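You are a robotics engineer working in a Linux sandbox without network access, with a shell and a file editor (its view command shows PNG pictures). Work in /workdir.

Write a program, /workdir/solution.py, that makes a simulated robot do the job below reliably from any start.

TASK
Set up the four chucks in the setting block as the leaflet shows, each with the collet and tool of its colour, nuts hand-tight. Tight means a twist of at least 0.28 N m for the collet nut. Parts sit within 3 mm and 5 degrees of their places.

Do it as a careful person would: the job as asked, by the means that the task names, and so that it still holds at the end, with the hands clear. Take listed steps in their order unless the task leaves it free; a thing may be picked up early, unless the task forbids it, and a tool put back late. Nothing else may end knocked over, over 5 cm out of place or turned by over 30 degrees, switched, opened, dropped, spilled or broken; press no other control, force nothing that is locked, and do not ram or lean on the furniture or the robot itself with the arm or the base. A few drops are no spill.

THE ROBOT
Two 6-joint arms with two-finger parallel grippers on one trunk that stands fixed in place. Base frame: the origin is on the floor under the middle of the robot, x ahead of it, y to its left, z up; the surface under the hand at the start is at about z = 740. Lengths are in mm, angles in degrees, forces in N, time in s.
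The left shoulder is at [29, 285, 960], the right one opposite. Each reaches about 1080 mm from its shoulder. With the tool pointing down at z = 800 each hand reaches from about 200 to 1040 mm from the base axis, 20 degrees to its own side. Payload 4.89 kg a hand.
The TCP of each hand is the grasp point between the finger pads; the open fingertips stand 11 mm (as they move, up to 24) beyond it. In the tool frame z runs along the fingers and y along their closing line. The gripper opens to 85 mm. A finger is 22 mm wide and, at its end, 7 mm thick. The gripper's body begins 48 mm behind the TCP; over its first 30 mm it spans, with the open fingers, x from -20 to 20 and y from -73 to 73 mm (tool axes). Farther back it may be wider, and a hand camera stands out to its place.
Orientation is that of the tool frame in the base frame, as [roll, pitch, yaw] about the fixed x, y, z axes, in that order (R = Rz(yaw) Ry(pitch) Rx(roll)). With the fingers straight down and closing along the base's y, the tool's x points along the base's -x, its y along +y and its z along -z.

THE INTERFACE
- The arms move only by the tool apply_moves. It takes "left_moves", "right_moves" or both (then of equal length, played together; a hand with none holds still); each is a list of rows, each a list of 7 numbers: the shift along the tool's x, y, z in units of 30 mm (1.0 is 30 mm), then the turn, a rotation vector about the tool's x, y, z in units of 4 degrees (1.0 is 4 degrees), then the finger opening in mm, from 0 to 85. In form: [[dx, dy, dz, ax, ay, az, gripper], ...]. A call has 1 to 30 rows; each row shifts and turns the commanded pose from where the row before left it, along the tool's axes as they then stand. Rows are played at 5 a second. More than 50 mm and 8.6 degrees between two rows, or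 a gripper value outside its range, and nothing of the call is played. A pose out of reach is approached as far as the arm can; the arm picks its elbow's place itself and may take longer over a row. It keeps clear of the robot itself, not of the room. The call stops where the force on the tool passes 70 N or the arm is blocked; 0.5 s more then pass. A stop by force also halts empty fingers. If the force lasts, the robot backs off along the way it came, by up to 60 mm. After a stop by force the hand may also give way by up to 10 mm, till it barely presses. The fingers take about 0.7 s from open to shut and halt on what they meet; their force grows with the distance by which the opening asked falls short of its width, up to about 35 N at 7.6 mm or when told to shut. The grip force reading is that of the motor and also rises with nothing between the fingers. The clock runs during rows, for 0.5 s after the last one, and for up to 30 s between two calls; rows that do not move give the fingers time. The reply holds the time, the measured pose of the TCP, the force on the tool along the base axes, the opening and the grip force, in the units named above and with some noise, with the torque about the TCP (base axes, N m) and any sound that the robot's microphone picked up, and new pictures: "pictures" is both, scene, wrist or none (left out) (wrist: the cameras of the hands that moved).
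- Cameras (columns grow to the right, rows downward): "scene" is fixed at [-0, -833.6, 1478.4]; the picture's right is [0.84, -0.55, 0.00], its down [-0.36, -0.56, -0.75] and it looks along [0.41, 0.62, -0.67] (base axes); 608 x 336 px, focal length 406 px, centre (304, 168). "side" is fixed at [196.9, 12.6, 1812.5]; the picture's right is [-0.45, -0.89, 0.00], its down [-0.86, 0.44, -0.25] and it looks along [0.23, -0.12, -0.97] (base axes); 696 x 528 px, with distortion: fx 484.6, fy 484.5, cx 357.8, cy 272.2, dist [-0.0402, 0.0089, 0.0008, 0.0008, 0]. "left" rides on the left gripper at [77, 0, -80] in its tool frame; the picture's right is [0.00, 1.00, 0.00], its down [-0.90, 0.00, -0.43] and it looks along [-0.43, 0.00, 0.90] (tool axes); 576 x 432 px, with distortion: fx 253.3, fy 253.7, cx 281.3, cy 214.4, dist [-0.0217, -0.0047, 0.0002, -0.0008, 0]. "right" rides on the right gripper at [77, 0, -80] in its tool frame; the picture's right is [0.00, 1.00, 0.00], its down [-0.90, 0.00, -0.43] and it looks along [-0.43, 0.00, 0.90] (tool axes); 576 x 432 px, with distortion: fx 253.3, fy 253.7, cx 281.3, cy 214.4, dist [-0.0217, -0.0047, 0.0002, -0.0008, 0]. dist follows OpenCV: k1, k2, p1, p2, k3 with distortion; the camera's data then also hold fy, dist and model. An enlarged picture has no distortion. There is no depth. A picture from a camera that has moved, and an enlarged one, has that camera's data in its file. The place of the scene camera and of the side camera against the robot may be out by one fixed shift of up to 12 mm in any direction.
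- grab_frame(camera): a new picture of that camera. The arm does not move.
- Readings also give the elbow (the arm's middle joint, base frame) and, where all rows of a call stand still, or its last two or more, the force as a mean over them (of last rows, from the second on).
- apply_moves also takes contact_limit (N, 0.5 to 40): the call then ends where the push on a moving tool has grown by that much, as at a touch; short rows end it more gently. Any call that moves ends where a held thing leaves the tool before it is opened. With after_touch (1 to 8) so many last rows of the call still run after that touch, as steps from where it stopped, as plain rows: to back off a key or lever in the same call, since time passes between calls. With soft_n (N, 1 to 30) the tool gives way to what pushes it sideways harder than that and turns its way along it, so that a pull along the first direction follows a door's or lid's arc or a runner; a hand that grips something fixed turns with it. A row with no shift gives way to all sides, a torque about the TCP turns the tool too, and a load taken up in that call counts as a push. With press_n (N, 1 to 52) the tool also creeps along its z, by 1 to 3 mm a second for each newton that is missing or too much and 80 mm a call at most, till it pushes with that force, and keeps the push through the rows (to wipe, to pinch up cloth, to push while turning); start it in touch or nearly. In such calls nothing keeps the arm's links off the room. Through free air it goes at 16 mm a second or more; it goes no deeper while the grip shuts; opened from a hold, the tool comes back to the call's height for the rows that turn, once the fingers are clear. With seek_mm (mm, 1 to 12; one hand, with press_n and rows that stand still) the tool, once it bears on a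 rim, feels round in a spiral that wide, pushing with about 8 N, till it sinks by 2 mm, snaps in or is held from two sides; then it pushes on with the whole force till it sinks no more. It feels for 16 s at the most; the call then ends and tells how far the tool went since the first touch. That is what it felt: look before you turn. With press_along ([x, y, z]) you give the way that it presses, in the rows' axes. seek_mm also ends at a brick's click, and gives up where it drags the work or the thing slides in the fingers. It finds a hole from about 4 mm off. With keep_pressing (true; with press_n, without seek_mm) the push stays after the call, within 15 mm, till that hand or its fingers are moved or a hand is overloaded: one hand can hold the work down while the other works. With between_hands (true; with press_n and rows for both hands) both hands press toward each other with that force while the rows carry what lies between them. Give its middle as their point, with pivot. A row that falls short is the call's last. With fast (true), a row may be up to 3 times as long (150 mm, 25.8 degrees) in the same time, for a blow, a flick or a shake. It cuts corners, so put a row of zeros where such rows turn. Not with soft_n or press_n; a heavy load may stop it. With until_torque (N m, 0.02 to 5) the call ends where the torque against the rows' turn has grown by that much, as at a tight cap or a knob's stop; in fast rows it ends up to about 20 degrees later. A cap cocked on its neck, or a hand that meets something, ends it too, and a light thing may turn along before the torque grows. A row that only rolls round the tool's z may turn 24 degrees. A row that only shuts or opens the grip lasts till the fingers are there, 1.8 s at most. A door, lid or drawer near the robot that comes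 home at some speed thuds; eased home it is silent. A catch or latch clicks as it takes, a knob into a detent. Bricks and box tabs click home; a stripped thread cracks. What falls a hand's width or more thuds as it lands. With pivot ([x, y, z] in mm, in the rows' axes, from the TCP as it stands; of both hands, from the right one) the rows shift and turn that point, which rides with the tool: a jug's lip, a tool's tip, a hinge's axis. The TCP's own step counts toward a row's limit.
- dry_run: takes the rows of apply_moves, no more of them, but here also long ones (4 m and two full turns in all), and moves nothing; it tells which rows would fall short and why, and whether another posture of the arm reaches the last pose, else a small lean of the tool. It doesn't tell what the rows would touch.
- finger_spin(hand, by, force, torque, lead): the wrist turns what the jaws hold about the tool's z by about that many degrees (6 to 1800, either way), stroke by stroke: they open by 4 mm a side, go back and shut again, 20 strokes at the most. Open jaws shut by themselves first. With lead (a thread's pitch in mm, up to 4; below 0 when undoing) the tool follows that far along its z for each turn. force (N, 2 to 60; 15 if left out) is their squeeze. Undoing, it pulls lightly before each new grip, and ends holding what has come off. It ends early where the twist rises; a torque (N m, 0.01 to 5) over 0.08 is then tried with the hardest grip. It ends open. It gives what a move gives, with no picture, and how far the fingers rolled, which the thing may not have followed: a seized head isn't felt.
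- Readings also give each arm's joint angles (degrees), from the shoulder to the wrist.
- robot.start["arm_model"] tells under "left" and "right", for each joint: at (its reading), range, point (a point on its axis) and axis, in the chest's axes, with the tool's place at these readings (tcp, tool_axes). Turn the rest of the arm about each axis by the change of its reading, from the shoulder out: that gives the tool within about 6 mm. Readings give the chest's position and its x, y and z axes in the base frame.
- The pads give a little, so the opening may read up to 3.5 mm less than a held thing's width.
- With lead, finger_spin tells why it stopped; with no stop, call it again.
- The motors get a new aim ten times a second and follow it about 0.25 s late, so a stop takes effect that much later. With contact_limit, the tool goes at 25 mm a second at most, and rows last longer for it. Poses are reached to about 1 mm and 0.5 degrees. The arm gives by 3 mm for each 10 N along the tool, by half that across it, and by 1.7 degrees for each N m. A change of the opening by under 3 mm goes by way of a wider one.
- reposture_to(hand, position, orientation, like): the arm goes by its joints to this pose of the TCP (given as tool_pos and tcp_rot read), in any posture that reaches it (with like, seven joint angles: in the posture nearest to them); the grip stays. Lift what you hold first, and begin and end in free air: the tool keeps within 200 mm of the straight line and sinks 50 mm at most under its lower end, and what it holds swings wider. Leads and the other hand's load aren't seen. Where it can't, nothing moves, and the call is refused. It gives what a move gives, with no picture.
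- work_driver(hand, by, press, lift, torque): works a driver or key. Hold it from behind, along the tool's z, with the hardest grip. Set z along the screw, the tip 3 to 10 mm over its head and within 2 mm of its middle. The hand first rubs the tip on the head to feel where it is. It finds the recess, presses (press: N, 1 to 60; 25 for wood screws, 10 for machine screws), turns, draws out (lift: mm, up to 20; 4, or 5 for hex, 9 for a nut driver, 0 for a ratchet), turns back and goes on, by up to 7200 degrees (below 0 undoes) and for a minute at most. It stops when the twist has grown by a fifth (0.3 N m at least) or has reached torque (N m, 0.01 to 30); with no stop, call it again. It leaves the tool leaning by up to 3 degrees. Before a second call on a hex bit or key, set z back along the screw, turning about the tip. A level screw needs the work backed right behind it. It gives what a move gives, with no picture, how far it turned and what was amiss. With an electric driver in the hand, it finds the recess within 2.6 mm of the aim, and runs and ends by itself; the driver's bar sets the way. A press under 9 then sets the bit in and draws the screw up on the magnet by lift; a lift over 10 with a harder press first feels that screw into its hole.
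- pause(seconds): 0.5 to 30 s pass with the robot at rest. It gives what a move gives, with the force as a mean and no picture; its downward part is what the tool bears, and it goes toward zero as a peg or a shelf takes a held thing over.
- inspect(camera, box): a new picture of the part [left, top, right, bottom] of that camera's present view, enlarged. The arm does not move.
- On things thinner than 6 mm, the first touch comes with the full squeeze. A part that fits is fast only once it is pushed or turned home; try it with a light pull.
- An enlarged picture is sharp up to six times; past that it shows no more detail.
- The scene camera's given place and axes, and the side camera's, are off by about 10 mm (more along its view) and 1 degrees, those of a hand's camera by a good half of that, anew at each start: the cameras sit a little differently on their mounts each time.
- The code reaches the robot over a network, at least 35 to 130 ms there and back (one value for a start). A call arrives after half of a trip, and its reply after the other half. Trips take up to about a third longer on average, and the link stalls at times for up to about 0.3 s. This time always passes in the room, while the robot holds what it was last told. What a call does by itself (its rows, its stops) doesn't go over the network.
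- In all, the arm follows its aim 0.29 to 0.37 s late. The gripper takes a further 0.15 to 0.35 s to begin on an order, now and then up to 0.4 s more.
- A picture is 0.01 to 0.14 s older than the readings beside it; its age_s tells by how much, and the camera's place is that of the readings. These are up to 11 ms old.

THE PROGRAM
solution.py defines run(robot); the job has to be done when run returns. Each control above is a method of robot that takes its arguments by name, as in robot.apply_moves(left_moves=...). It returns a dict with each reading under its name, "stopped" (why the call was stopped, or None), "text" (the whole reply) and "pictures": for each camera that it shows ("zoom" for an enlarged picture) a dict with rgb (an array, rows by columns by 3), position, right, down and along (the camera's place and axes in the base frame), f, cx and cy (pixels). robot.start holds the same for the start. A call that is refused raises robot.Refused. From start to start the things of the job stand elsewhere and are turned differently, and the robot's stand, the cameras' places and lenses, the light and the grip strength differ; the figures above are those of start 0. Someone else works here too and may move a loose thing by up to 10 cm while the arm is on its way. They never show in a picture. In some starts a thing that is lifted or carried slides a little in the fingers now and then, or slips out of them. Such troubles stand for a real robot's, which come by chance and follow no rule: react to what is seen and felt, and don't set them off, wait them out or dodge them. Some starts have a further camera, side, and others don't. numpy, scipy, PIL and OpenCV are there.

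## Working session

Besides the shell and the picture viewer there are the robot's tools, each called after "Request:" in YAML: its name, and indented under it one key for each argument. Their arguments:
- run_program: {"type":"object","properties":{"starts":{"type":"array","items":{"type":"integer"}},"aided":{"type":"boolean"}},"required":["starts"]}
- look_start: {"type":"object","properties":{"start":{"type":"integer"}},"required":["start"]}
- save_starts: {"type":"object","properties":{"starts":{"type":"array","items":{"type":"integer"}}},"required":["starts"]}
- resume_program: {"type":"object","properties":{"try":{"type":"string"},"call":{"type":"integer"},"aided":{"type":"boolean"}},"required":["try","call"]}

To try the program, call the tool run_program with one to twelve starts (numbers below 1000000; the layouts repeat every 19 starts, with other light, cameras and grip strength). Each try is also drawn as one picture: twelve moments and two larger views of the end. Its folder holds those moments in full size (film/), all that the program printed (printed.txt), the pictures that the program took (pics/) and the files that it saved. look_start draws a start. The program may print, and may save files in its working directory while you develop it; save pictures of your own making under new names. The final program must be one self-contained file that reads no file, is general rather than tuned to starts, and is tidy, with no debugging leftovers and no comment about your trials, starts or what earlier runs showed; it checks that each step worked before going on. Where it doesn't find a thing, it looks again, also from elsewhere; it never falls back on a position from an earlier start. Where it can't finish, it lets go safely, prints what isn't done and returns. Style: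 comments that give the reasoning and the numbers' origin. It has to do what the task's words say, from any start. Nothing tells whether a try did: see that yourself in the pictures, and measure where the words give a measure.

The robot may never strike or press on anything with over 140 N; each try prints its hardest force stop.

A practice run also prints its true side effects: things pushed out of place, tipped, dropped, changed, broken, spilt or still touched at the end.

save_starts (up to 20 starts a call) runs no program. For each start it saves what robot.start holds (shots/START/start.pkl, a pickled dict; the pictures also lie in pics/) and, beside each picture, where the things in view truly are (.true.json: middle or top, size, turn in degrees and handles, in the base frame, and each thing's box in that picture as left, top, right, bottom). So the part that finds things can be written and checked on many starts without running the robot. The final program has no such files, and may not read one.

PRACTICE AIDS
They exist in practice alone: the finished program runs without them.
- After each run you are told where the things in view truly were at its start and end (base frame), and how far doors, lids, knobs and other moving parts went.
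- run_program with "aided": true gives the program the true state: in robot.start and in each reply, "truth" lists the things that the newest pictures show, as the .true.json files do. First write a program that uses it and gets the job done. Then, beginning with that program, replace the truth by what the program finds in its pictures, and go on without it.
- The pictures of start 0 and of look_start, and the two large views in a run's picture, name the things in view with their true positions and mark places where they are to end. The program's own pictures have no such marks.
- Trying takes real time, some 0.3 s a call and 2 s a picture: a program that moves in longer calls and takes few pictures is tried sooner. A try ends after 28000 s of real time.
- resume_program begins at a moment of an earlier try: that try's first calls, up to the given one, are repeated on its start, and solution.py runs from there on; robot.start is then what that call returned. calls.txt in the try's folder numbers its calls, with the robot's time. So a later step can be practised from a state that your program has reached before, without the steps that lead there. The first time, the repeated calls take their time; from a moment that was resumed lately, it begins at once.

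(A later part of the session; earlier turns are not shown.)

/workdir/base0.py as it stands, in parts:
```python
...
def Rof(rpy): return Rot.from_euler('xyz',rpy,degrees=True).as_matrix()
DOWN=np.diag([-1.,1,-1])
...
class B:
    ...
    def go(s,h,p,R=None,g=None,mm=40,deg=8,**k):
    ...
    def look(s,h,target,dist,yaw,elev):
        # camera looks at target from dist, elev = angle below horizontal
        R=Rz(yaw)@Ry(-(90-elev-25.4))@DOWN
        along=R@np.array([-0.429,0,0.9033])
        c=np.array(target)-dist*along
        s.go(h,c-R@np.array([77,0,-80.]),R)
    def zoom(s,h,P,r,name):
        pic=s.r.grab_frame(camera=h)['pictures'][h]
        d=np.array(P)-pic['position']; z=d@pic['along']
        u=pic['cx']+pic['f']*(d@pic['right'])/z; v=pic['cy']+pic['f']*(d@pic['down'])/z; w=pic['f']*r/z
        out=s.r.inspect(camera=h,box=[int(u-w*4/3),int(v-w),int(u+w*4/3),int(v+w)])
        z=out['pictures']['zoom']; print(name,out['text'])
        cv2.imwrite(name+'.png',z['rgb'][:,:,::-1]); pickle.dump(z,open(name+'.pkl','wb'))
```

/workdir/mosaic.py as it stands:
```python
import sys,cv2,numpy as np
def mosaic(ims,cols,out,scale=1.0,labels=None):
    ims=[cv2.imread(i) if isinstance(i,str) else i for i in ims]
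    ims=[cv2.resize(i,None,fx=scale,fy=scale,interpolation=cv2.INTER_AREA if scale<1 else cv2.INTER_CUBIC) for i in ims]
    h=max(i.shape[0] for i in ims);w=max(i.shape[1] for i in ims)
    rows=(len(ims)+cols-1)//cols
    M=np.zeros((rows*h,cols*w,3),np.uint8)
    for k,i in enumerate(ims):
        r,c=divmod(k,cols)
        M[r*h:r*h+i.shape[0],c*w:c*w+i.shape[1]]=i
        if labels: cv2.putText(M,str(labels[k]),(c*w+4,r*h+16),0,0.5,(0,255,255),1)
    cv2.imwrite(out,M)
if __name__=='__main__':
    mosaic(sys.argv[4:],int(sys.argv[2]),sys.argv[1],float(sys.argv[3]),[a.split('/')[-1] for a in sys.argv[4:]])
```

View /workdir/v/a.png

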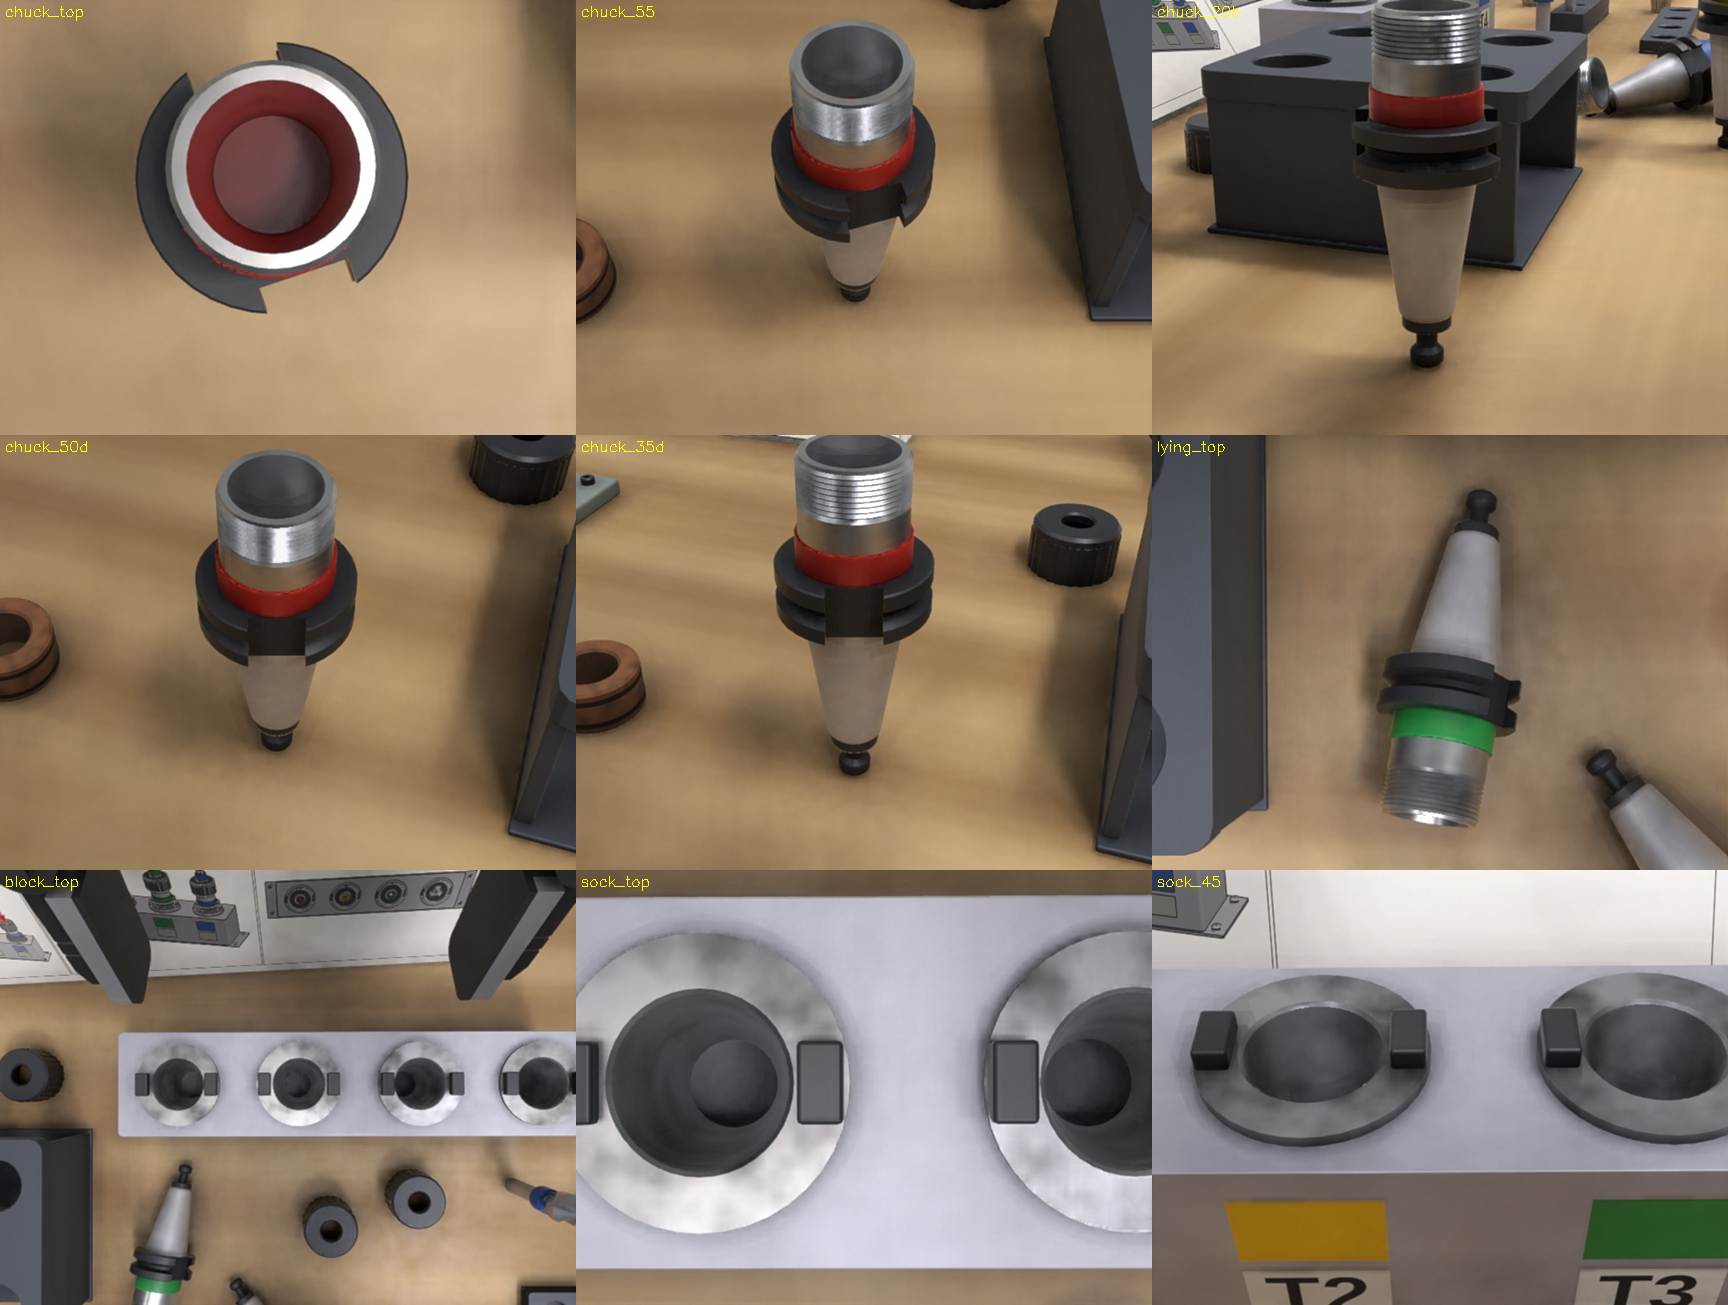

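View /workdir/v/b.png

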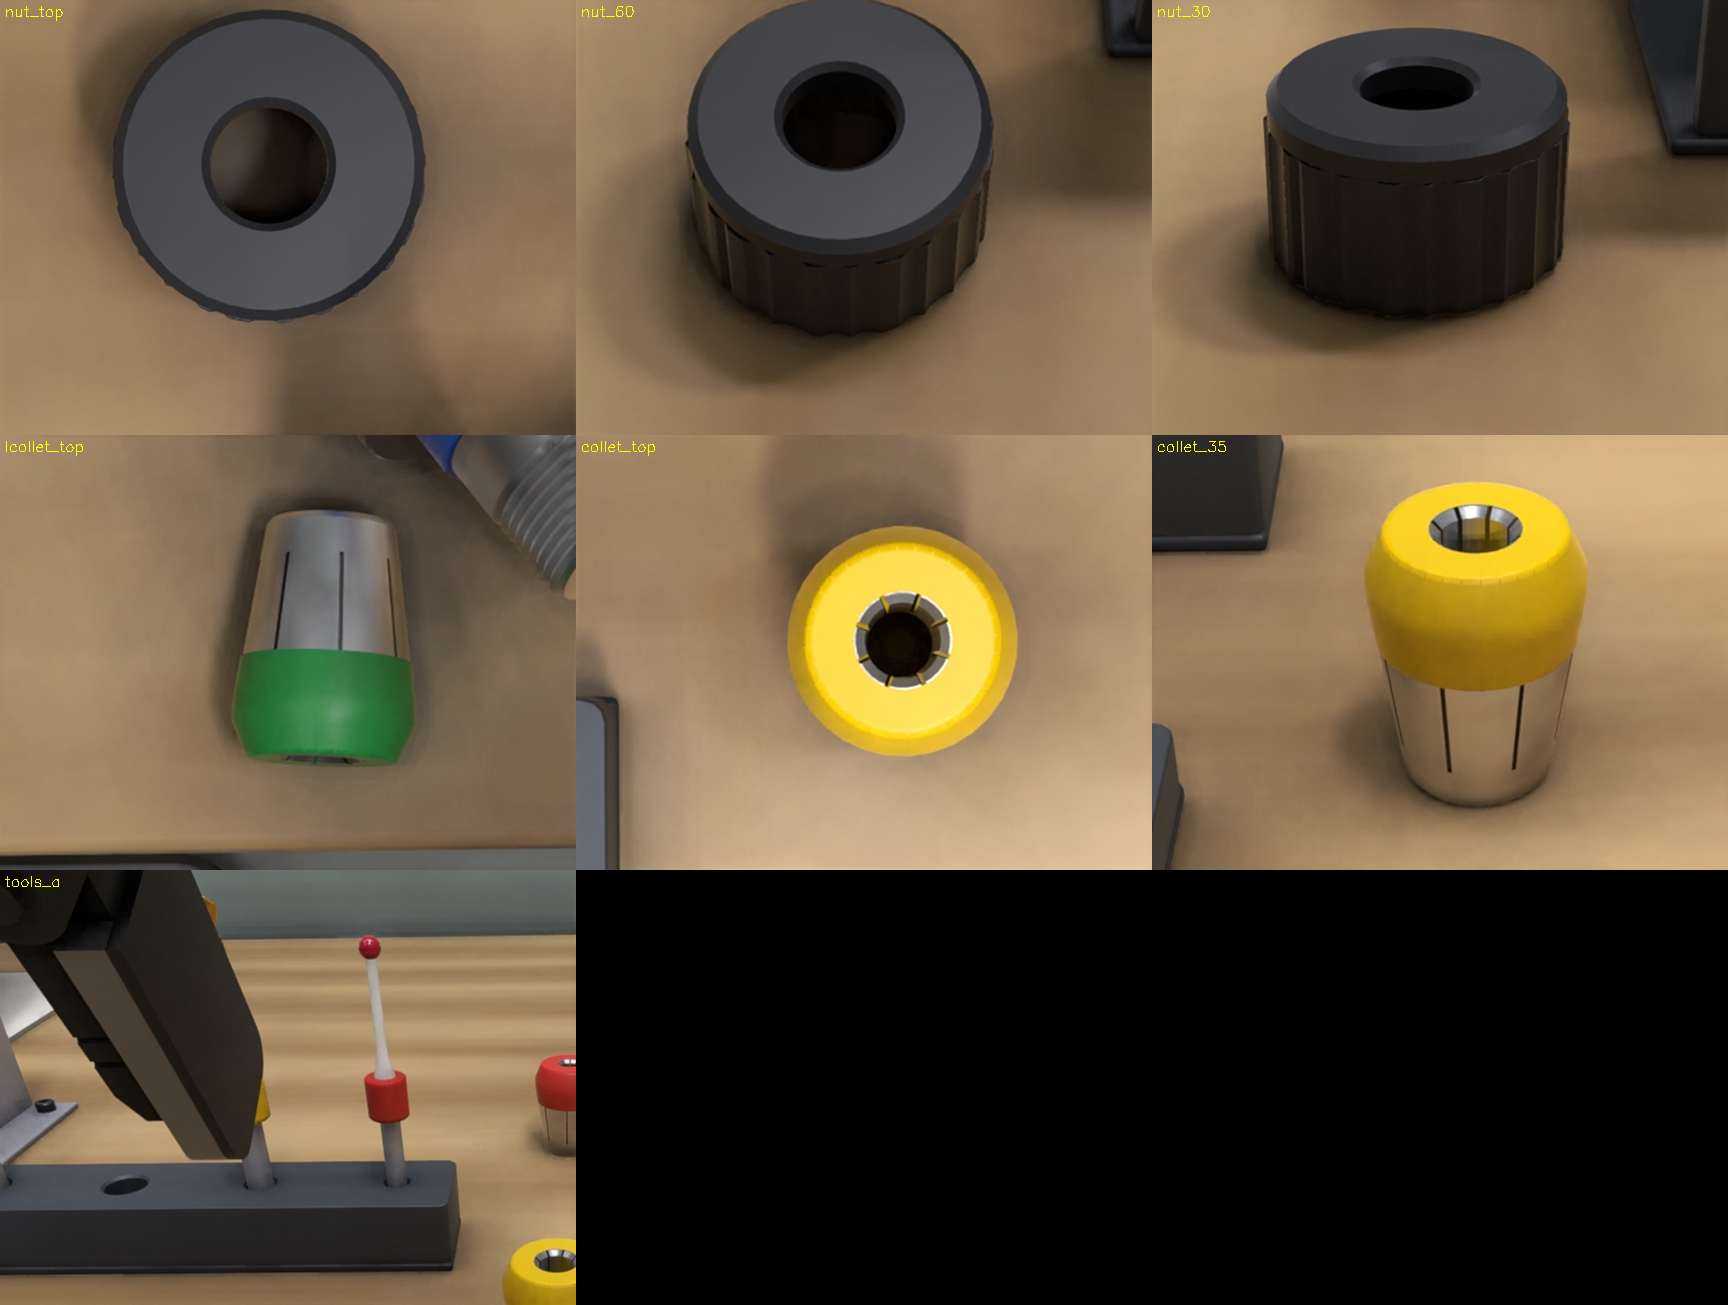

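```bash
cd /workdir; cat base0.py > solution.py; cat >> solution.py <<'E'
import time
def run(robot):
    b=B(robot)
    b.go('left',[500,400,1100],DOWN)
    cmd=np.array(robot.start['right_tool_pos'])
    R0=Rof(robot.start['right_tcp_rot'])
    def st(d,n=1,z=0):
        nonlocal cmd
        t=time.time()
        o=robot.apply_moves(right_moves=[[d[0]/30/n,d[1]/30/n,d[2]/30/n,0,0,0,85]]*n+[[0,0,0,0,0,0,85]]*z)
        cmd=cmd+R0@np.array(d)
        print(d,n,z,'t',o['t'],np.round(np.array(o['right_tool_pos'])-cmd,2),o['right_tcp_rot'],round(time.time()-t,2))
        b.last=o
    for i in range(3): st([0,0,0])
    for d in ([60,0,0],[0,60,0],[-60,0,0],[0,-60,0],[0,0,-60],[0,0,60],[200,0,0],[0,200,0],[0,-200,0]):
        st(d,5); st([0,0,0]); st([0,0,0])
    for d in ([0,1,0],[0,1,0],[0,1,0],[0,-1,0],[0,-1,0],[0,-1,0],[0,.3,0],[0,.3,0],[0,.3,0],[0,.3,0],[.3,0,0],[.3,0,0],[-.3,0,0],[-.3,0,0],[-.3,0,0],[0,5,0],[0,-5,0],[0,5,0],[0,-5,0]):
        st(d,1,1)
    print(robot.dry_run(right_moves=[[10,0,0,0,0,0,85],[0,0,5,0,0,0,85],[-10,0,0,0,0,50,85]]))
    print(robot.dry_run(right_moves=[[1,0,0,0,0,0,85]]))
    def L(h,P,dist,yaw,el,r,name):
        b.look(h,P,dist,yaw,el); b.last=robot.pause(seconds=1); t=time.time(); b.zoom(h,P,r,name); print(time.time()-t)
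    k=0
    for h,P in (('right',[590,-215,812]),('left',[590,-145,812])):
        for dist,yaw,el in ((300,0,89),(300,-60,65),(300,-120,80),(300,-60,65),(200,0,65),(300,60,65),(300,120,80),(300,60,45),(300,0,45),(400,0,65)):
            L(h,P,dist,yaw,el,70,'cal%02d'%k); k+=1
        if h=='right':
            L('right',[490,-432,790],300,-30,60,60,'tools_0')
            L('right',[499,-354,780],260,-45,30,50,'tools_a')
            L('right',[490,-432,790],300,-45,30,55,'tools_b')
            L('right',[490,-516,790],300,-45,30,55,'tools_c')
            L('right',[490,-558,790],300,-45,30,55,'tools_d')
            L('right',[490,-432,790],300,-30,60,60,'tools_1')
            L('right',[490,-432,790],300,-120,60,60,'tools_2')
            L('right',[499,-354,780],260,-120,35,50,'tools_e')
            L('right',[490,-432,790],300,-130,25,55,'tools_f')
            L('right',[490,-516,790],300,-130,25,55,'tools_g')
            L('right',[490,-558,790],300,-130,25,55,'tools_h')
            L('right',[490,-432,790],300,-120,60,60,'tools_2')
            b.go('right',[600,-500,1100],DOWN)
E
```

```text
(no output)
```

Request:
run_program:
  starts: [0]

```text
start 0: the program ran to its end; ended at 183 s after 181 calls; force stops 0; side effects: none; picture: runs/004_start0/film.png
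truly, at the start (base frame, mm): red-ringed chuck middle [418.0, 207.0, 797.0], turned -162.0 degrees; red collet middle [566.0, -613.0, 757.0], turned -141.0 degrees; red-collared touch stylus middle [490.0, -558.0, 788.0], turned -90.0 degrees; yellow-ringed chuck middle [336.0, -86.0, 797.0], turned 100.0 degrees; yellow collet middle [424.0, -606.0, 757.0], turned -65.0 degrees; yellow-collared twist drill middle [490.0, -516.0, 793.0], turned -90.0 degrees; green-ringed chuck middle [462.0, -82.0, 760.0], turned -89.0 degrees; green collet middle [321.0, -152.0, 751.0], turned -88.0 degrees; green-collared reamer middle [490.0, -432.0, 791.0], turned -90.0 degrees; blue-ringed chuck middle [379.0, -163.0, 760.0], turned -65.0 degrees; blue collet middle [337.0, -295.0, 757.0], turned -77.0 degrees; blue-collared countersink middle [499.0, -354.0, 780.0], turned 18.0 degrees; collet nut middle [585.0, 151.0, 752.0], turned -78.0 degrees; collet nut middle [491.0, -272.0, 752.0], turned -174.0 degrees; collet nut middle [588.0, 29.0, 752.0], turned 103.0 degrees; collet nut middle [470.0, -206.0, 752.0], turned -82.0 degrees
truly, at the end (base frame, mm): red-ringed chuck middle [418.0, 207.0, 797.0], turned -162.0 degrees; red collet middle [566.0, -613.0, 757.0], turned -141.0 degrees; red-collared touch stylus middle [490.0, -558.0, 788.0], turned -90.0 degrees; yellow-ringed chuck middle [336.0, -86.0, 797.0], turned 100.0 degrees; yellow collet middle [424.0, -606.0, 757.0], turned -65.0 degrees; yellow-collared twist drill middle [490.0, -516.0, 793.0], turned -90.0 degrees; green-ringed chuck middle [462.0, -82.0, 760.0], turned -89.0 degrees; green collet middle [321.0, -152.0, 751.0], turned -88.0 degrees; green-collared reamer middle [490.0, -432.0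, 791.0], turned -90.0 degrees; blue-ringed chuck middle [379.0, -163.0, 760.0], turned -65.0 degrees; blue collet middle [337.0, -295.0, 757.0], turned -77.0 degrees; blue-collared countersink middle [499.0, -354.0, 780.0], turned 18.0 degrees; collet nut middle [585.0, 151.0, 752.0], turned -78.0 degrees; collet nut middle [491.0, -272.0, 752.0], turned -174.0 degrees; collet nut middle [588.0, 29.0, 752.0], turned 103.0 degrees; collet nut middle [470.0, -206.0, 752.0], turned -82.0 degrees
2, -0.4, -0.1] M [0.02, -0.03, 0.0] o 85.0 0.0
tools_h 4.64 times; it has an f, cx and cy of its own
2.0060153007507324
go right [ 523.4 -374.1  976.2] err [-0.33 -0.39 -0.33] [-0.24 -0.21  0.22] t 136.8 F [0.0, -0.7, -0.3] M [-0.02, -0.01, 0.03] o 85.0 0.0
tools_2 4.26 times; it has an f, cx and cy of its own
1.9243996143341064
go right [ 600 -500 1100] err [-0.7  0.3 -2.3] [ 0.3  0.2 -0. ] t 142.2 F [0.6, 0.0, -0.2] M [-0.01, -0.06, 0.01] o 85.0 0.1
go left [ 621.8 -145.  1007.3] err [-4.42  5.8   1.21] [-0.09 -0.5   0.24] t 145.9 F [0.1, 0.2, -0.1] M [0.02, -0.07, 0.02] o 85.2 0.0
cal10 3.65 times; it has an f, cx and cy of its own
1.828850507736206
go left [ 564.8 -101.4 1003.3] err [ 0.88 -2.12  0.95] [-0.09 -0.05 -0.2 ] t 150.1 F [-0.1, 0.3, 0.6] M [0.02, 0.02, 0.01] o 85.2 0.0
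cal11 3.63 times; it has an f, cx and cy of its own
1.7862293720245361
go left [ 589.6 -145.8 1009.9] err [ 0.34  0.36 -0.46] [-0.09  0.05  0.2 ] t 154.0 F [0.3, 0.3, 0.2] M [-0.01, 0.03, -0.01] o 85.2 0.0
cal12 3.63 times; it has an f, cx and cy of its own
1.8736345767974854
go left [ 564.8 -101.4 1003.3] err [-0.02  0.68 -1.05] [ 0.26  0.15 -0.2 ] t 158.0 F [-0.1, 0.0, -0.2] M [-0.02, 0.0, -0.02] o 85.2 0.1
cal13 3.63 times; it has an f, cx and cy of its own
1.6803405284881592
go left [ 581.9 -145.   912.7] err [ 1.7  -0.9   0.18] [0.3 0.1 0.1] t 162.0 F [0.1, -0.7, 0.3] M [-0.01, 0.01, -0.01] o 85.2 0.0
cal14 2.40 times; it has an f, cx and cy of its own
1.866227626800537
go left [ 564.8 -188.6 1003.3] err [-1.62  0.42 -0.05] [-0.29 -0.3   0.2 ] t 166.0 F [-0.7, 0.0, -0.3] M [-0.01, -0.02, 0.02] o 85.2 0.0
cal15 3.66 times; it has an f, cx and cy of its own
2.2598772048950195
go left [ 589.6 -144.2 1009.9] err [ 1.24  1.14 -0.06] [-0.23  0.2  -0.08] t 170.0 F [-0.4, 1.4, 0.0] M [-0.01, -0.03, 0.05] o 85.2 0.0
cal16 3.63 times; it has an f, cx and cy of its own
1.8267080783843994
go left [ 533.6 -242.7  974.6] err [-0.41 -1.94  0.92] [0.13 0.03 0.23] t 174.1 F [0.1, 0.3, 0.1] M [0.01, 0.0, -0.01] o 85.2 0.1
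cal17 3.66 times; it has an f, cx and cy of its own
1.91009521484375
go left [ 477.2 -145.   974.6] err [ 0.97  0.3  -0.08] [ 0.09 -0.1  -0.27] t 178.2 F [0.5, -0.5, 0.7] M [0.02, -0.01, -0.02] o 85.2 0.0
cal18 3.63 times; it has an f, cx and cy of its own
1.8673701286315918
go left [ 497.4 -145.  1094. ] err [-0.47  1.8  -0.57] [-0.4 -0.2  0.1] t 181.4 F [0.1, 0.1, -0.3] M [0.01, 0.0, 0.0] o 85.2 0.0
cal19 4.83 times; it has an f, cx and cy of its own
2.0572476387023926
```

```bash
cd /workdir; grep -v "times;" runs/004_start0/printed.txt | cut -c1-700 | sed 's/ F \[.*//'
```

```text
go left [ 500  400 1100] err [ 1.3 -0.5 -1.5] [-0.2  0.  -0.1] t 1.9
[0, 0, 0] 1 0 t 2.8 [-0.2  0.1  0. ] [-179.9, 0.0, 180.0] 0.64
[0, 0, 0] 1 0 t 3.7 [-0.2  0.1  0. ] [-179.9, 0.0, 180.0] 0.66
[0, 0, 0] 1 0 t 4.6 [-0.2  0.1  0. ] [-179.9, 0.0, 180.0] 0.69
[60, 0, 0] 5 0 t 6.3 [-1.2 -1.  -0.6] [-179.9, 0.1, 180.0] 1.3
[0, 0, 0] 1 0 t 7.2 [-1.2 -0.9 -0.4] [-179.9, 0.0, 180.0] 1.33
[0, 0, 0] 1 0 t 8.1 [-1.2 -0.9 -0.4] [-179.9, 0.0, 180.0] 0.58
[0, 60, 0] 5 0 t 9.8 [-0.3 -0.5  1.1] [-179.8, 0.0, 180.0] 1.18
[0, 0, 0] 1 0 t 10.7 [-0.3 -0.7  1.1] [-179.9, 0.0, 180.0] 0.67
[0, 0, 0] 1 0 t 11.6 [-0.3 -0.7  1.1] [-179.9, 0.0, 180.0] 0.69
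[-60, 0, 0] 5 0 t 13.3 [-1.2  0.1 -0.9] [-179.9, 0.0, 180.0] 2.01
[0, 0, 0] 1 0 t 14.2 [-1.2  0.  -1. ] [-179.9, 0.0, 180.0] 0.79
[0, 0, 0] 1 0 t 15.1 [-1.2  0.  -1.1] [-179.9, 0.0, 180.0] 0.74
[0, -60, 0] 5 0 t 16.8 [0.6 0.4 0.1] [-179.9, 0.0, 180.0] 1.49
[0, 0, 0] 1 0 t 17.7 [0.7 0.5 0. ] [-179.9, 0.0, 180.0] 1.44
[0, 0, 0] 1 0 t 18.6 [0.6 0.5 0.1] [-179.9, 0.0, 180.0] 0.8
[0, 0, -60] 5 0 t 20.3 [-1.7  0.6  0.9] [-179.9, 0.0, 180.0] 1.28
[0, 0, 0] 1 0 t 21.2 [-1.6  0.6  0.9] [-179.9, 0.0, 180.0] 0.7
[0, 0, 0] 1 0 t 22.1 [-1.6  0.6  0.9] [-179.9, 0.0, 180.0] 0.61
[0, 0, 60] 5 0 t 23.8 [-0.5  0.4 -0.7] [-179.9, 0.0, 180.0] 1.55
[0, 0, 0] 1 0 t 24.7 [-0.5  0.4 -0.4] [-179.9, 0.0, 180.0] 0.61
[0, 0, 0] 1 0 t 25.6 [-0.5  0.4 -0.4] [-179.9, 0.0, 180.0] 0.83
[200, 0, 0] 5 0 t 27.3 [-0.1 -0.7  0.4] [-179.9, 0.2, 180.0] 1.28
[0, 0, 0] 1 0 t 28.2 [ 0.1 -0.5  0.5] [-179.9, 0.0, 180.0] 1.23
[0, 0, 0] 1 0 t 29.1 [ 0.1 -0.5  0.5] [-179.9, 0.0, 180.0] 0.72
[0, 200, 0] 5 0 t 30.8 [-1.2   0.4   0.15] [-179.6, 0.0, -180.0] 1.15
[0, 0, 0] 1 0 t 31.7 [-0.9   0.1   0.45] [-179.9, 0.0, -180.0] 0.7
[0, 0, 0] 1 0 t 32.6 [-0.9   0.1   0.45] [-179.9, 0.0, -180.0] 0.64
[0, -200, 0] 5 0 t 34.3 [ 0.4 -0.6  0.2] [179.9, 0.1, -180.0] 1.4
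[0, 0, 0] 1 0 t 35.2 [ 0.6 -0.6  0.2] [-179.9, 0.0, -180.0] 0.46
[0, 0, 0] 1 0 t 36.1 [ 0.6 -0.6  0.2] [-179.9, 0.0, -180.0] 0.48
[0, 1, 0] 1 1 t 37.2 [ 0.2 -0.3  0.1] [-179.9, 0.0, -180.0] 0.57
[0, 1, 0] 1 1 t 38.3 [0.  0.  0.1] [-179.9, 0.0, -180.0] 0.73
[0, 1, 0] 1 1 t 39.4 [ 0.7  -0.1   0.31] [-179.9, 0.0, -180.0] 1.06
[0, -1, 0] 1 1 t 40.5 [-0.1  0.1  0.2] [-179.9, 0.0, -180.0] 0.53
[0, -1, 0] 1 1 t 41.6 [ 0.4  0.  -0.1] [-179.9, 0.0, -180.0] 0.54
[0, -1, 0] 1 1 t 42.7 [-0.4  0.2  0.2] [-179.9, 0.0, -180.0] 0.55
[0, 0.3, 0] 1 1 t 43.8 [-0.4 -0.1  0.2] [-179.9, 0.0, -180.0] 0.56
[0, 0.3, 0] 1 1 t 44.9 [-0.3 -0.4  0.2] [-179.9, 0.0, -180.0] 1.19
[0, 0.3, 0] 1 1 t 46.0 [0.2 0.3 0.2] [-179.9, 0.0, -180.0] 0.62
[0, 0.3, 0] 1 1 t 47.1 [ 0.2 -0.1  0.2] [-179.9, 0.0, -180.0] 0.81
[0.3, 0, 0] 1 1 t 48.2 [ 0.5 -0.1  0.2] [-179.9, 0.0, -180.0] 0.59
[0.3, 0, 0] 1 1 t 49.3 [ 0.8 -0.1  0.2] [-179.9, 0.0, -180.0] 0.59
[-0.3, 0, 0] 1 1 t 50.4 [ 0.5 -0.1  0.2] [-179.9, 0.0, -180.0] 1.23
[-0.3, 0, 0] 1 1 t 51.5 [ 0.2 -0.1  0.2] [-179.9, 0.0, -180.0] 0.74
[-0.3, 0, 0] 1 1 t 52.6 [-0.1 -0.1  0.2] [-179.9, 0.0, -180.0] 0.77
[0, 5, 0] 1 1 t 53.7 [-0.5   0.1  -0.19] [-179.9, 0.0, -180.0] 0.6
[0, -5, 0] 1 1 t 54.8 [-0.1 -0.1 -0.9] [-179.9, 0.0, -180.0] 0.61
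[0, 5, 0] 1 1 t 55.9 [ 0.    0.5  -0.09] [-179.9, 0.0, -180.0] 1.06
[0, -5, 0] 1 1 t 57.0 [0.3 0.4 0.2] [-179.9, 0.0, -180.0] 0.75
{'stopped': None, 'text': "right hand would fall short: row 1, 2, 3 (row 1: the arm would meet the robot's body; short by 30.0 mm and 0.0 degrees; another posture of the arm reaches the last pose)", 'right hand would fall short': "row 1, 2, 3 (row 1: the arm would meet the robot's body; short by 30.0 mm and 0.0 degrees; another posture of the arm reaches the last pose)", 'pictures': {}}
{'stopped': None, 'text': 'every row is in reach', 'every row is in reach': '', 'pictures': {}}
go right [ 621.8 -215.  1007.3] err [ 0.08 -2.5  -2.69] [-0.18 -0.2   0.08] t 59.9
1.6877024173736572
go right [ 564.8 -171.4 1003.3] err [-0.12  1.58  3.25] [0.04 0.14 0.  ] t 64.0
2.0317814350128174
go right [ 589.6 -215.8 1009.9] err [-0.36  0.56  0.54] [ 0.16 -0.32  0.05] t 68.9
1.7189958095550537
go right [ 564.8 -171.4 1003.3] err [ 1.38  0.18 -0.25] [-0.06  0.31 -0.1 ] t 72.9
1.6823368072509766
go right [ 581.9 -215.   912.7] err [-0.5   0.2  -1.72] [0.1 0.1 0.2] t 76.8
2.017791271209717
go right [ 564.8 -258.6 1003.3] err [-1.02  1.32  0.25] [-0.16 -0.48  0.2 ] t 80.8
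1.8695192337036133
go right [ 589.6 -214.2 1009.9] err [ 0.24 -0.86  0.54] [-0.19  0.33  0.19] t 84.8
1.7353739738464355
go right [ 533.6 -312.7  974.6] err [ 1.89 -0.54  0.12] [ 0.17 -0.1   0.1 ] t 89.0
2.2147881984710693
go right [ 477.2 -215.   974.6] err [-1.33  0.2   1.62] [ 0.  -0.  -0.3] t 93.1
1.7593066692352295
go right [ 497.4 -215.  1094. ] err [-1.97  2.1  -3.17] [-0.  -0.3 -0.1] t 96.2
1.6966838836669922
go right [ 432.1 -398.6  976.2] err [-1.61 -3.23  0.77] [ 0.32  0.16 -0.08] t 99.7
2.267357587814331
go right [ 416.7 -271.7  887.9] err [ 0.98  1.02 -1.06] [-0.01 -0.13 -0.24] t 103.1
2.0800678730010986
go right [ 383.2 -325.2  917.9] err [ 0.98  1.12 -1.45] [-0.28 -0.28  0.2 ] t 105.9
1.9323697090148926
go right [ 383.2 -409.2  917.9] err [ 0.08 -0.08  1.75] [ 0.06 -0.06 -0.04] t 108.9
1.7950797080993652
go right [ 383.2 -451.2  917.9] err [0.68 0.92 0.15] [0.13 0.01 0.36] t 111.7
1.906503677368164
go right [ 432.1 -398.6  976.2] err [ 0.69 -0.03  2.07] [ 0.26 -0.15 -0.28] t 115.1
1.6836869716644287
go right [ 523.4 -374.1  976.2] err [-0.53  0.01 -0.73] [-0.25  0.37  0.28] t 119.9
1.8032515048980713
go right [ 552.3 -261.7  897.6] err [ 0.44 -1.15  0.21] [ 0.04 -0.13 -0.15] t 124.0
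1.8770930767059326
go right [ 593.9 -308.2  904.2] err [-0.26  1.22 -1.31] [ 0.07  0.24 -0.29] t 127.6
1.7216453552246094
go right [ 593.9 -392.2  904.2] err [0.14 0.12 1.79] [-0.1  -0.12  0.13] t 130.6
1.7061123847961426
go right [ 593.9 -434.2  904.2] err [ 0.64 -0.08  0.49] [ 0.03 -0.12  0.06] t 133.4
2.0060153007507324
go right [ 523.4 -374.1  976.2] err [-0.33 -0.39 -0.33] [-0.24 -0.21  0.22] t 136.8
1.9243996143341064
go right [ 600 -500 1100] err [-0.7  0.3 -2.3] [ 0.3  0.2 -0. ] t 142.2
go left [ 621.8 -145.  1007.3] err [-4.42  5.8   1.21] [-0.09 -0.5   0.24] t 145.9
1.828850507736206
go left [ 564.8 -101.4 1003.3] err [ 0.88 -2.12  0.95] [-0.09 -0.05 -0.2 ] t 150.1
1.7862293720245361
go left [ 589.6 -145.8 1009.9] err [ 0.34  0.36 -0.46] [-0.09  0.05  0.2 ] t 154.0
1.8736345767974854
go left [ 564.8 -101.4 1003.3] err [-0.02  0.68 -1.05] [ 0.26  0.15 -0.2 ] t 158.0
1.6803405284881592
go left [ 581.9 -145.   912.7] err [ 1.7  -0.9   0.18] [0.3 0.1 0.1] t 162.0
1.866227626800537
go left [ 564.8 -188.6 1003.3] err [-1.62  0.42 -0.05] [-0.29 -0.3   0.2 ] t 166.0
2.2598772048950195
go left [ 589.6 -144.2 1009.9] err [ 1.24  1.14 -0.06] [-0.23  0.2  -0.08] t 170.0
1.8267080783843994
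go left [ 533.6 -242.7  974.6] err [-0.41 -1.94  0.92] [0.13 0.03 0.23] t 174.1
1.91009521484375
go left [ 477.2 -145.   974.6] err [ 0.97  0.3  -0.08] [ 0.09 -0.1  -0.27] t 178.2
1.8673701286315918
go left [ 497.4 -145.  1094. ] err [-0.47  1.8  -0.57] [-0.4 -0.2  0.1] t 181.4
2.0572476387023926
```

```bash
cd /workdir; R=runs/004_start0; python3 -c "
from mosaic import *
n='tools_a tools_b tools_c tools_d tools_e tools_f tools_g tools_h'.split()
mosaic([cv2.imread('$R/'+x+'.png')[::-1,::-1][:,170:400].copy() for x in n],4,'v/a.png',scale=1.5,labels=n)
"
```

```text
(no output)
```

View /workdir/v/a.png

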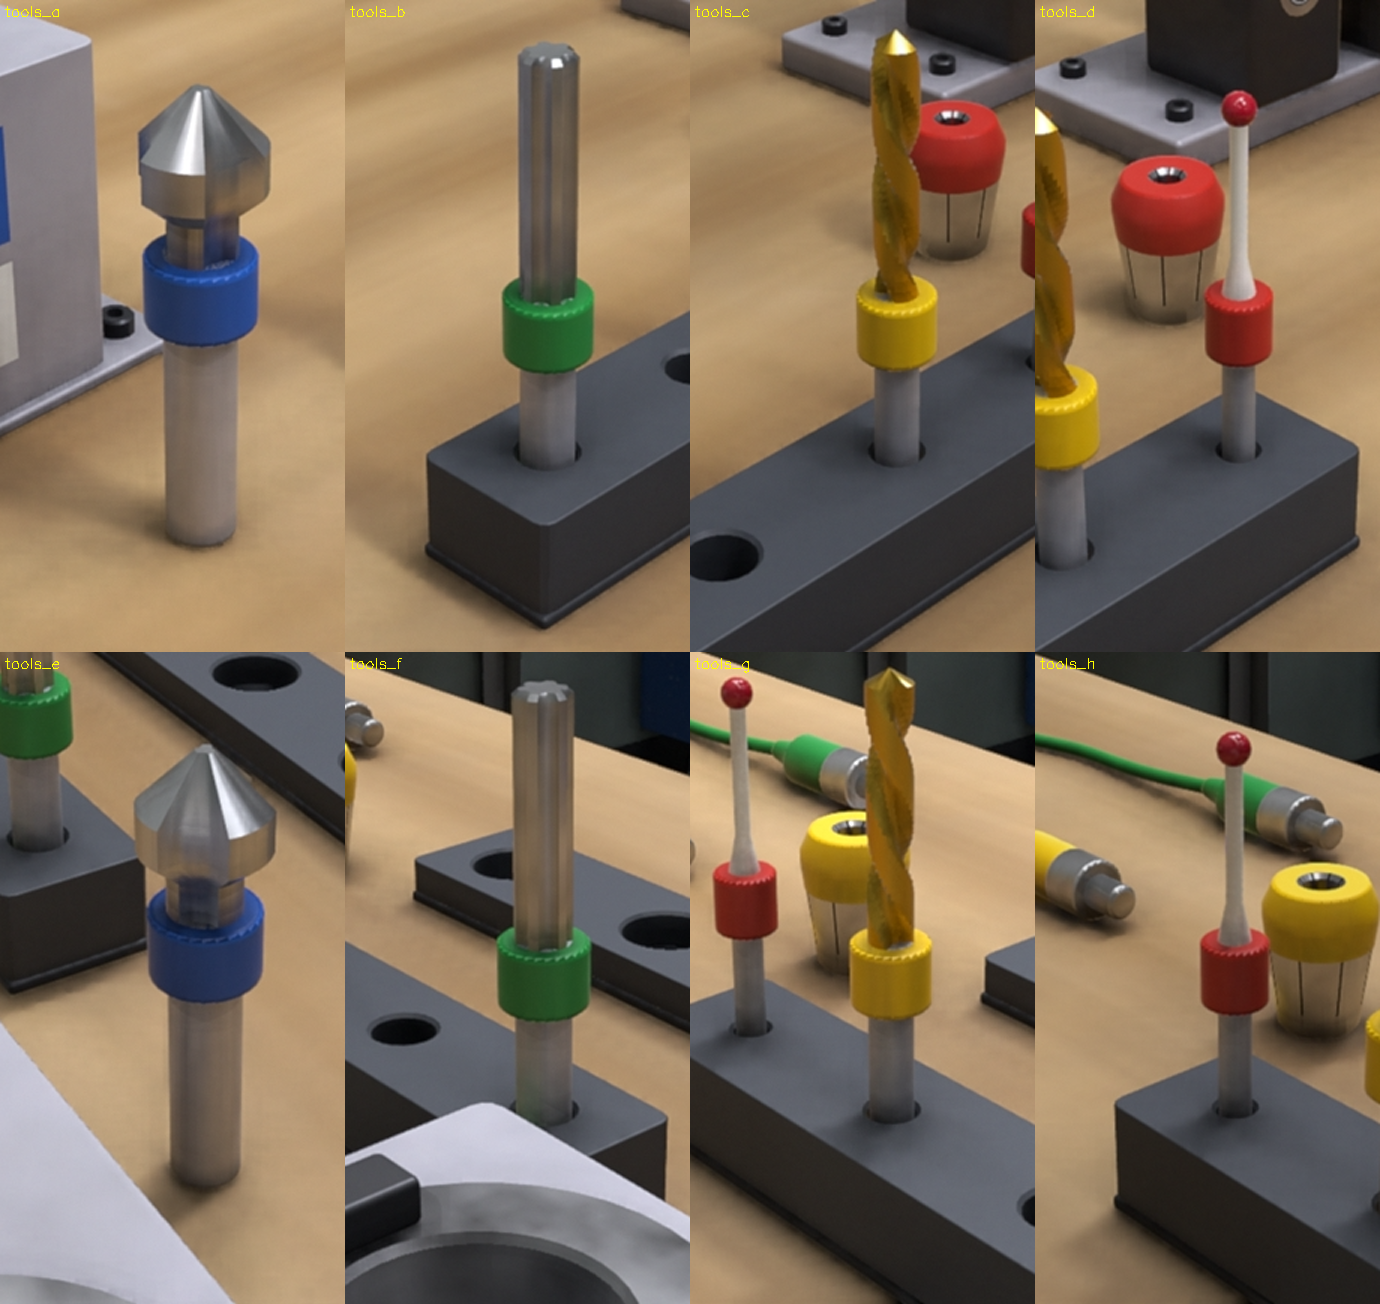

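```bash
cd /workdir; cat > cal0.py <<'E'
import numpy as np, cv2, pickle
from scipy.spatial.transform import Rotation as Rot
from scipy.optimize import least_squares
from mosaic import mosaic
def cam(z,d=np.zeros(7)):
    R=np.array([z['right'],z['down'],z['along']]).T
    u,_,vt=np.linalg.svd(R);R=u@vt
    return z['position']+R@d[:3],R@Rot.from_rotvec(np.radians(d[3:6])).as_matrix(),z['f']*(1+d[6]/100),np.array([z['cx'],z['cy']])
def proj(c,P):
    q=(P-c[0])@c[1]; return q[...,:2]/q[...,2:]*c[2]+c[3]
def offs(img,uv,n,reach):
    s=np.arange(-reach-1,reach+1.01,.5)
    t=np.stack([-n[:,1],n[:,0]],1)
    pr=0
    for k in(-1.5,0,1.5):
        g=(uv+k*t)[:,None]+s[None,:,None]*n[:,None]
        pr=pr+cv2.remap(img,g[...,0].astype('f4'),g[...,1].astype('f4'),cv2.INTER_LINEAR,borderMode=cv2.BORDER_REPLICATE)/3
    G=np.linalg.norm(pr[:,2:]-pr[:,:-2],axis=2); s=s[1:-1]
    i=(G[:,1:-1]*np.exp(-.5*(s[1:-1]/reach)**2)).argmax(1)+1; r=np.arange(len(i))
    a,b,c=G[r,i-1],G[r,i],G[r,i+1]
    return s[i]+np.clip(.25*(a-c)/np.minimum(a-2*b+c,-1e-6),-.5,.5),b
def model(g):
    x,y,yaw,z,pitch,ro,ri,kz,k0,k1,kw,bw,bz=g
    P=[];T=[]
    a=np.radians(np.r_[np.arange(40,141,6),np.arange(220,321,6)])
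    for k in range(4):
        c=(1.5-k)*pitch
        for r in(ro,ri):
            P.append(np.c_[r*np.sin(a),c+r*np.cos(a),0*a]);T.append(np.c_[np.cos(a),-np.sin(a),0*a])
    l=np.arange(-130,131,6.)
    for s in(1,-1):
        P.append(np.c_[0*l+s*bw,l,0*l+bz]);T.append(np.c_[0*l,0*l+1,0*l])
    R=Rot.from_euler('z',yaw,degrees=True).as_matrix()
    return np.vstack(P)@R.T+[x,y,z],np.vstack(T)@R.T
if __name__=='__main__':
  Z=[pickle.load(open('runs/004_start0/cal%02d.pkl'%k,'rb')) for k in range(20)]
  ims=[]
  for z in Z[:10:2]+Z[10::4]:
    X,Y=np.meshgrid(np.arange(640,540,-.33),np.arange(-100,-300,-.33),indexing='ij')
    uv=proj(cam(z),np.dstack([X,Y,0*X+811])).astype('f4')
    im=cv2.remap(z['rgb'][:,:,::-1],uv[...,0],uv[...,1],cv2.INTER_LINEAR)
    im[::30]=(0,255,0);im[:,::30]=(0,255,0)
    ims.append(im)
  mosaic(ims,2,'v/a.png',.7)
E
python3 cal0.py
```

```text
(no output)
```

View /workdir/v/a.png

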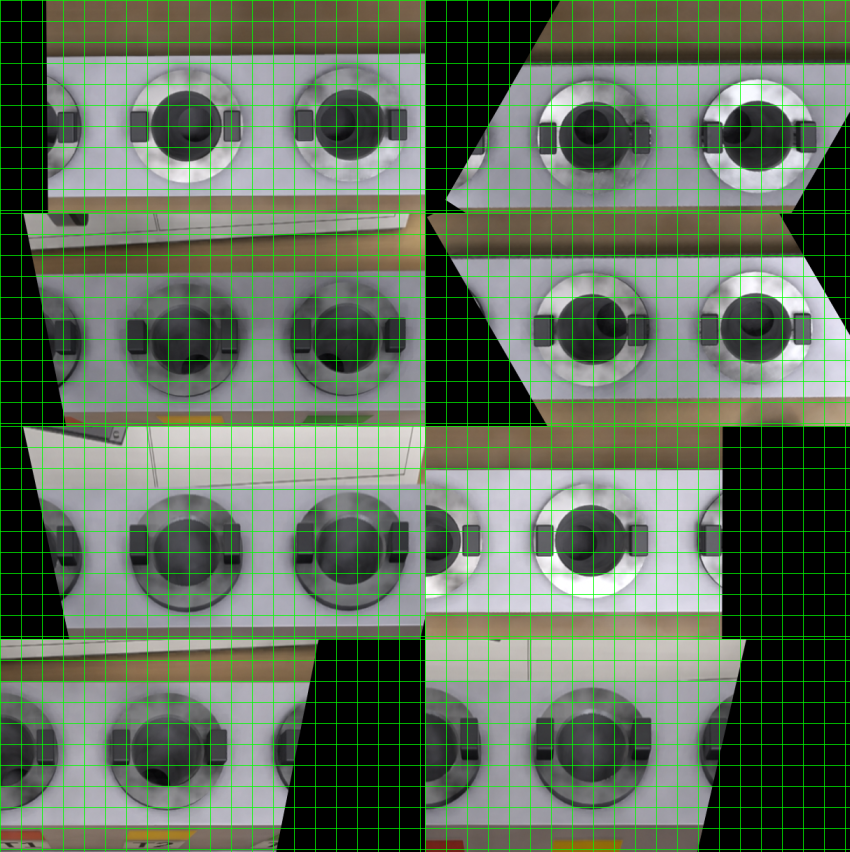

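```bash
cd /workdir; cat > cal1.py <<'E'
from cal0 import *
Z=[pickle.load(open('runs/004_start0/cal%02d.pkl'%k,'rb')) for k in range(20)]
IM=[cv2.GaussianBlur(np.log(z['rgb'].astype('f4')+10),(0,0),.8) for z in Z]
def model(g,C=None):
    x,y,yaw,z,pitch,ro,ri,kz,k0,k1,kw,bw,bz=g
    P=[];T=[];K=[]
    a=np.radians(np.r_[np.arange(40,141,6),np.arange(220,321,6)])
    for k in range(4):
        c=(1.5-k)*pitch
        for j,r in enumerate((ro,ri)):
            P.append(np.c_[r*np.sin(a),c+r*np.cos(a),0*a]);T.append(np.c_[np.cos(a),-np.sin(a),0*a]);K+=[j]*len(a)
        for s in(1,-1):
            l=np.linspace(-5,5,6)
            for j,kk in enumerate((k0,k1)):
                P.append(np.c_[l,0*l+c+s*kk,0*l+kz]);T.append(np.c_[0*l+1,0*l,0*l]);K+=[3+j]*6
            l=np.linspace(20,24,4)
            for t in(1,-1):
                P.append(np.c_[0*l+t*kw,c+s*l,0*l+kz]);T.append(np.c_[0*l,0*l+1,0*l]);K+=[5]*4
    l=np.arange(-140,141,6.)
    for s in(1,-1):
        P.append(np.c_[0*l+s*bw,l,0*l+bz]);T.append(np.c_[0*l,0*l+1,0*l]);K+=[2]*len(l)
    R=Rot.from_euler('z',yaw,degrees=True).as_matrix()
    return np.vstack(P)@R.T+[x,y,z],np.vstack(T)@R.T,np.array(K)
x=np.r_[579,-220,.5,811,76,27,16.5,6,17.5,25.5,7,33,-3, -6,0,0,0,0,0,0, 3,0,0,0,0,0,0]
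x0=x.copy()
for it,reach in enumerate((14,12,10,8,6,5,4,3,3,2,2)):
    obs=[]
    P,T,K=model(x[:13])
    for k,z in enumerate(Z):
        c=cam(z,x[13+7*(k>9):20+7*(k>9)])
        uv=proj(c,P);t=proj(c,P+T*.1)-uv;t/=np.linalg.norm(t,axis=1)[:,None];n=np.c_[t[:,1],-t[:,0]]
        o,s=offs(IM[k],uv,n,reach)
        ok=(uv>5).all(1)&(uv<[570,428]).all(1)&(s>.06)
        obs.append((ok,(uv+o[:,None]*n)[ok],n[ok]))
    def res(x,split=False):
        P=model(x[:13])[0]
        r=[((proj(cam(z,x[13+7*(k>9):20+7*(k>9)]),P[ok])-q)*n).sum(1) for k,(z,(ok,q,n)) in enumerate(zip(Z,obs))]
        if split:return r
        w=np.zeros(27); w[4:13]=30 if it<5 else .1; w[[19,26]]=30 if it<5 else .1
        return np.concatenate(r+[w*(x-x0)])
    x=least_squares(res,x,loss='soft_l1',f_scale=reach/8).x
np.set_printoptions(precision=2,suppress=True,linewidth=150)
print(x[:13]);print(x[13:20]);print(x[20:])
print([round(float(np.median(abs(r))),2) for r in res(x,True)])
# per view shift
for r,(ok,q,n) in zip(res(x,True),obs):
    m=abs(r)<1.2
    print(np.linalg.lstsq(n[m],r[m],rcond=None)[0],end=' ')
np.save('cal_s0.npy',x)
ims=[]
P=model(x[:13])[0]
for k in(0,2,4,8):
    im=cv2.resize(Z[k]['rgb'][:,:,::-1],None,fx=1.5,fy=1.5,interpolation=cv2.INTER_CUBIC)
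    for u in (proj(cam(Z[k],x[13:20]),P)+.5)*1.5-.5: cv2.circle(im,tuple(np.round(u).astype(int).tolist()),1,(0,0,255),-1)
    ims.append(im)
mosaic(ims,2,'v/a.png',.8)
E
python3 cal1.py
```

```text
[ 580.66 -220.63    0.62  808.19   77.99   24.05   20.      8.49   21.79   21.79    1.5    33.82    0.38]
[-2.65  1.58 -5.    0.33  0.19 -0.14  0.51]
[ 1.82  0.1   0.27  0.17 -0.28 -0.64  0.23]
[0.4, 1.16, 0.93, 1.07, 0.43, 1.63, 0.98, 1.22, 0.77, 0.37, 1.0, 0.58, 0.8, 0.61, 1.4, 0.97, 0.87, 1.24, 1.0, 0.84]
[ 0.46 -0.12] [ 0.13 -0.04] [-0.06 -0.1 ] [-0.12  0.01] [0.08 0.01] [-0.06 -0.16] [0.12 0.06] [-0.11 -0.02] [0.34 0.09] [0.16 0.03] [-0.05  0.65] [-0.22 -0.11] [-0.11  0.13] [0.44 0.11] [-0.05  0.15] [-0.12  0.22] [ 0.13 -0.23] [ 0.51 -0.26] [-0.14 -0.15] [-0.06  0.07] 
```

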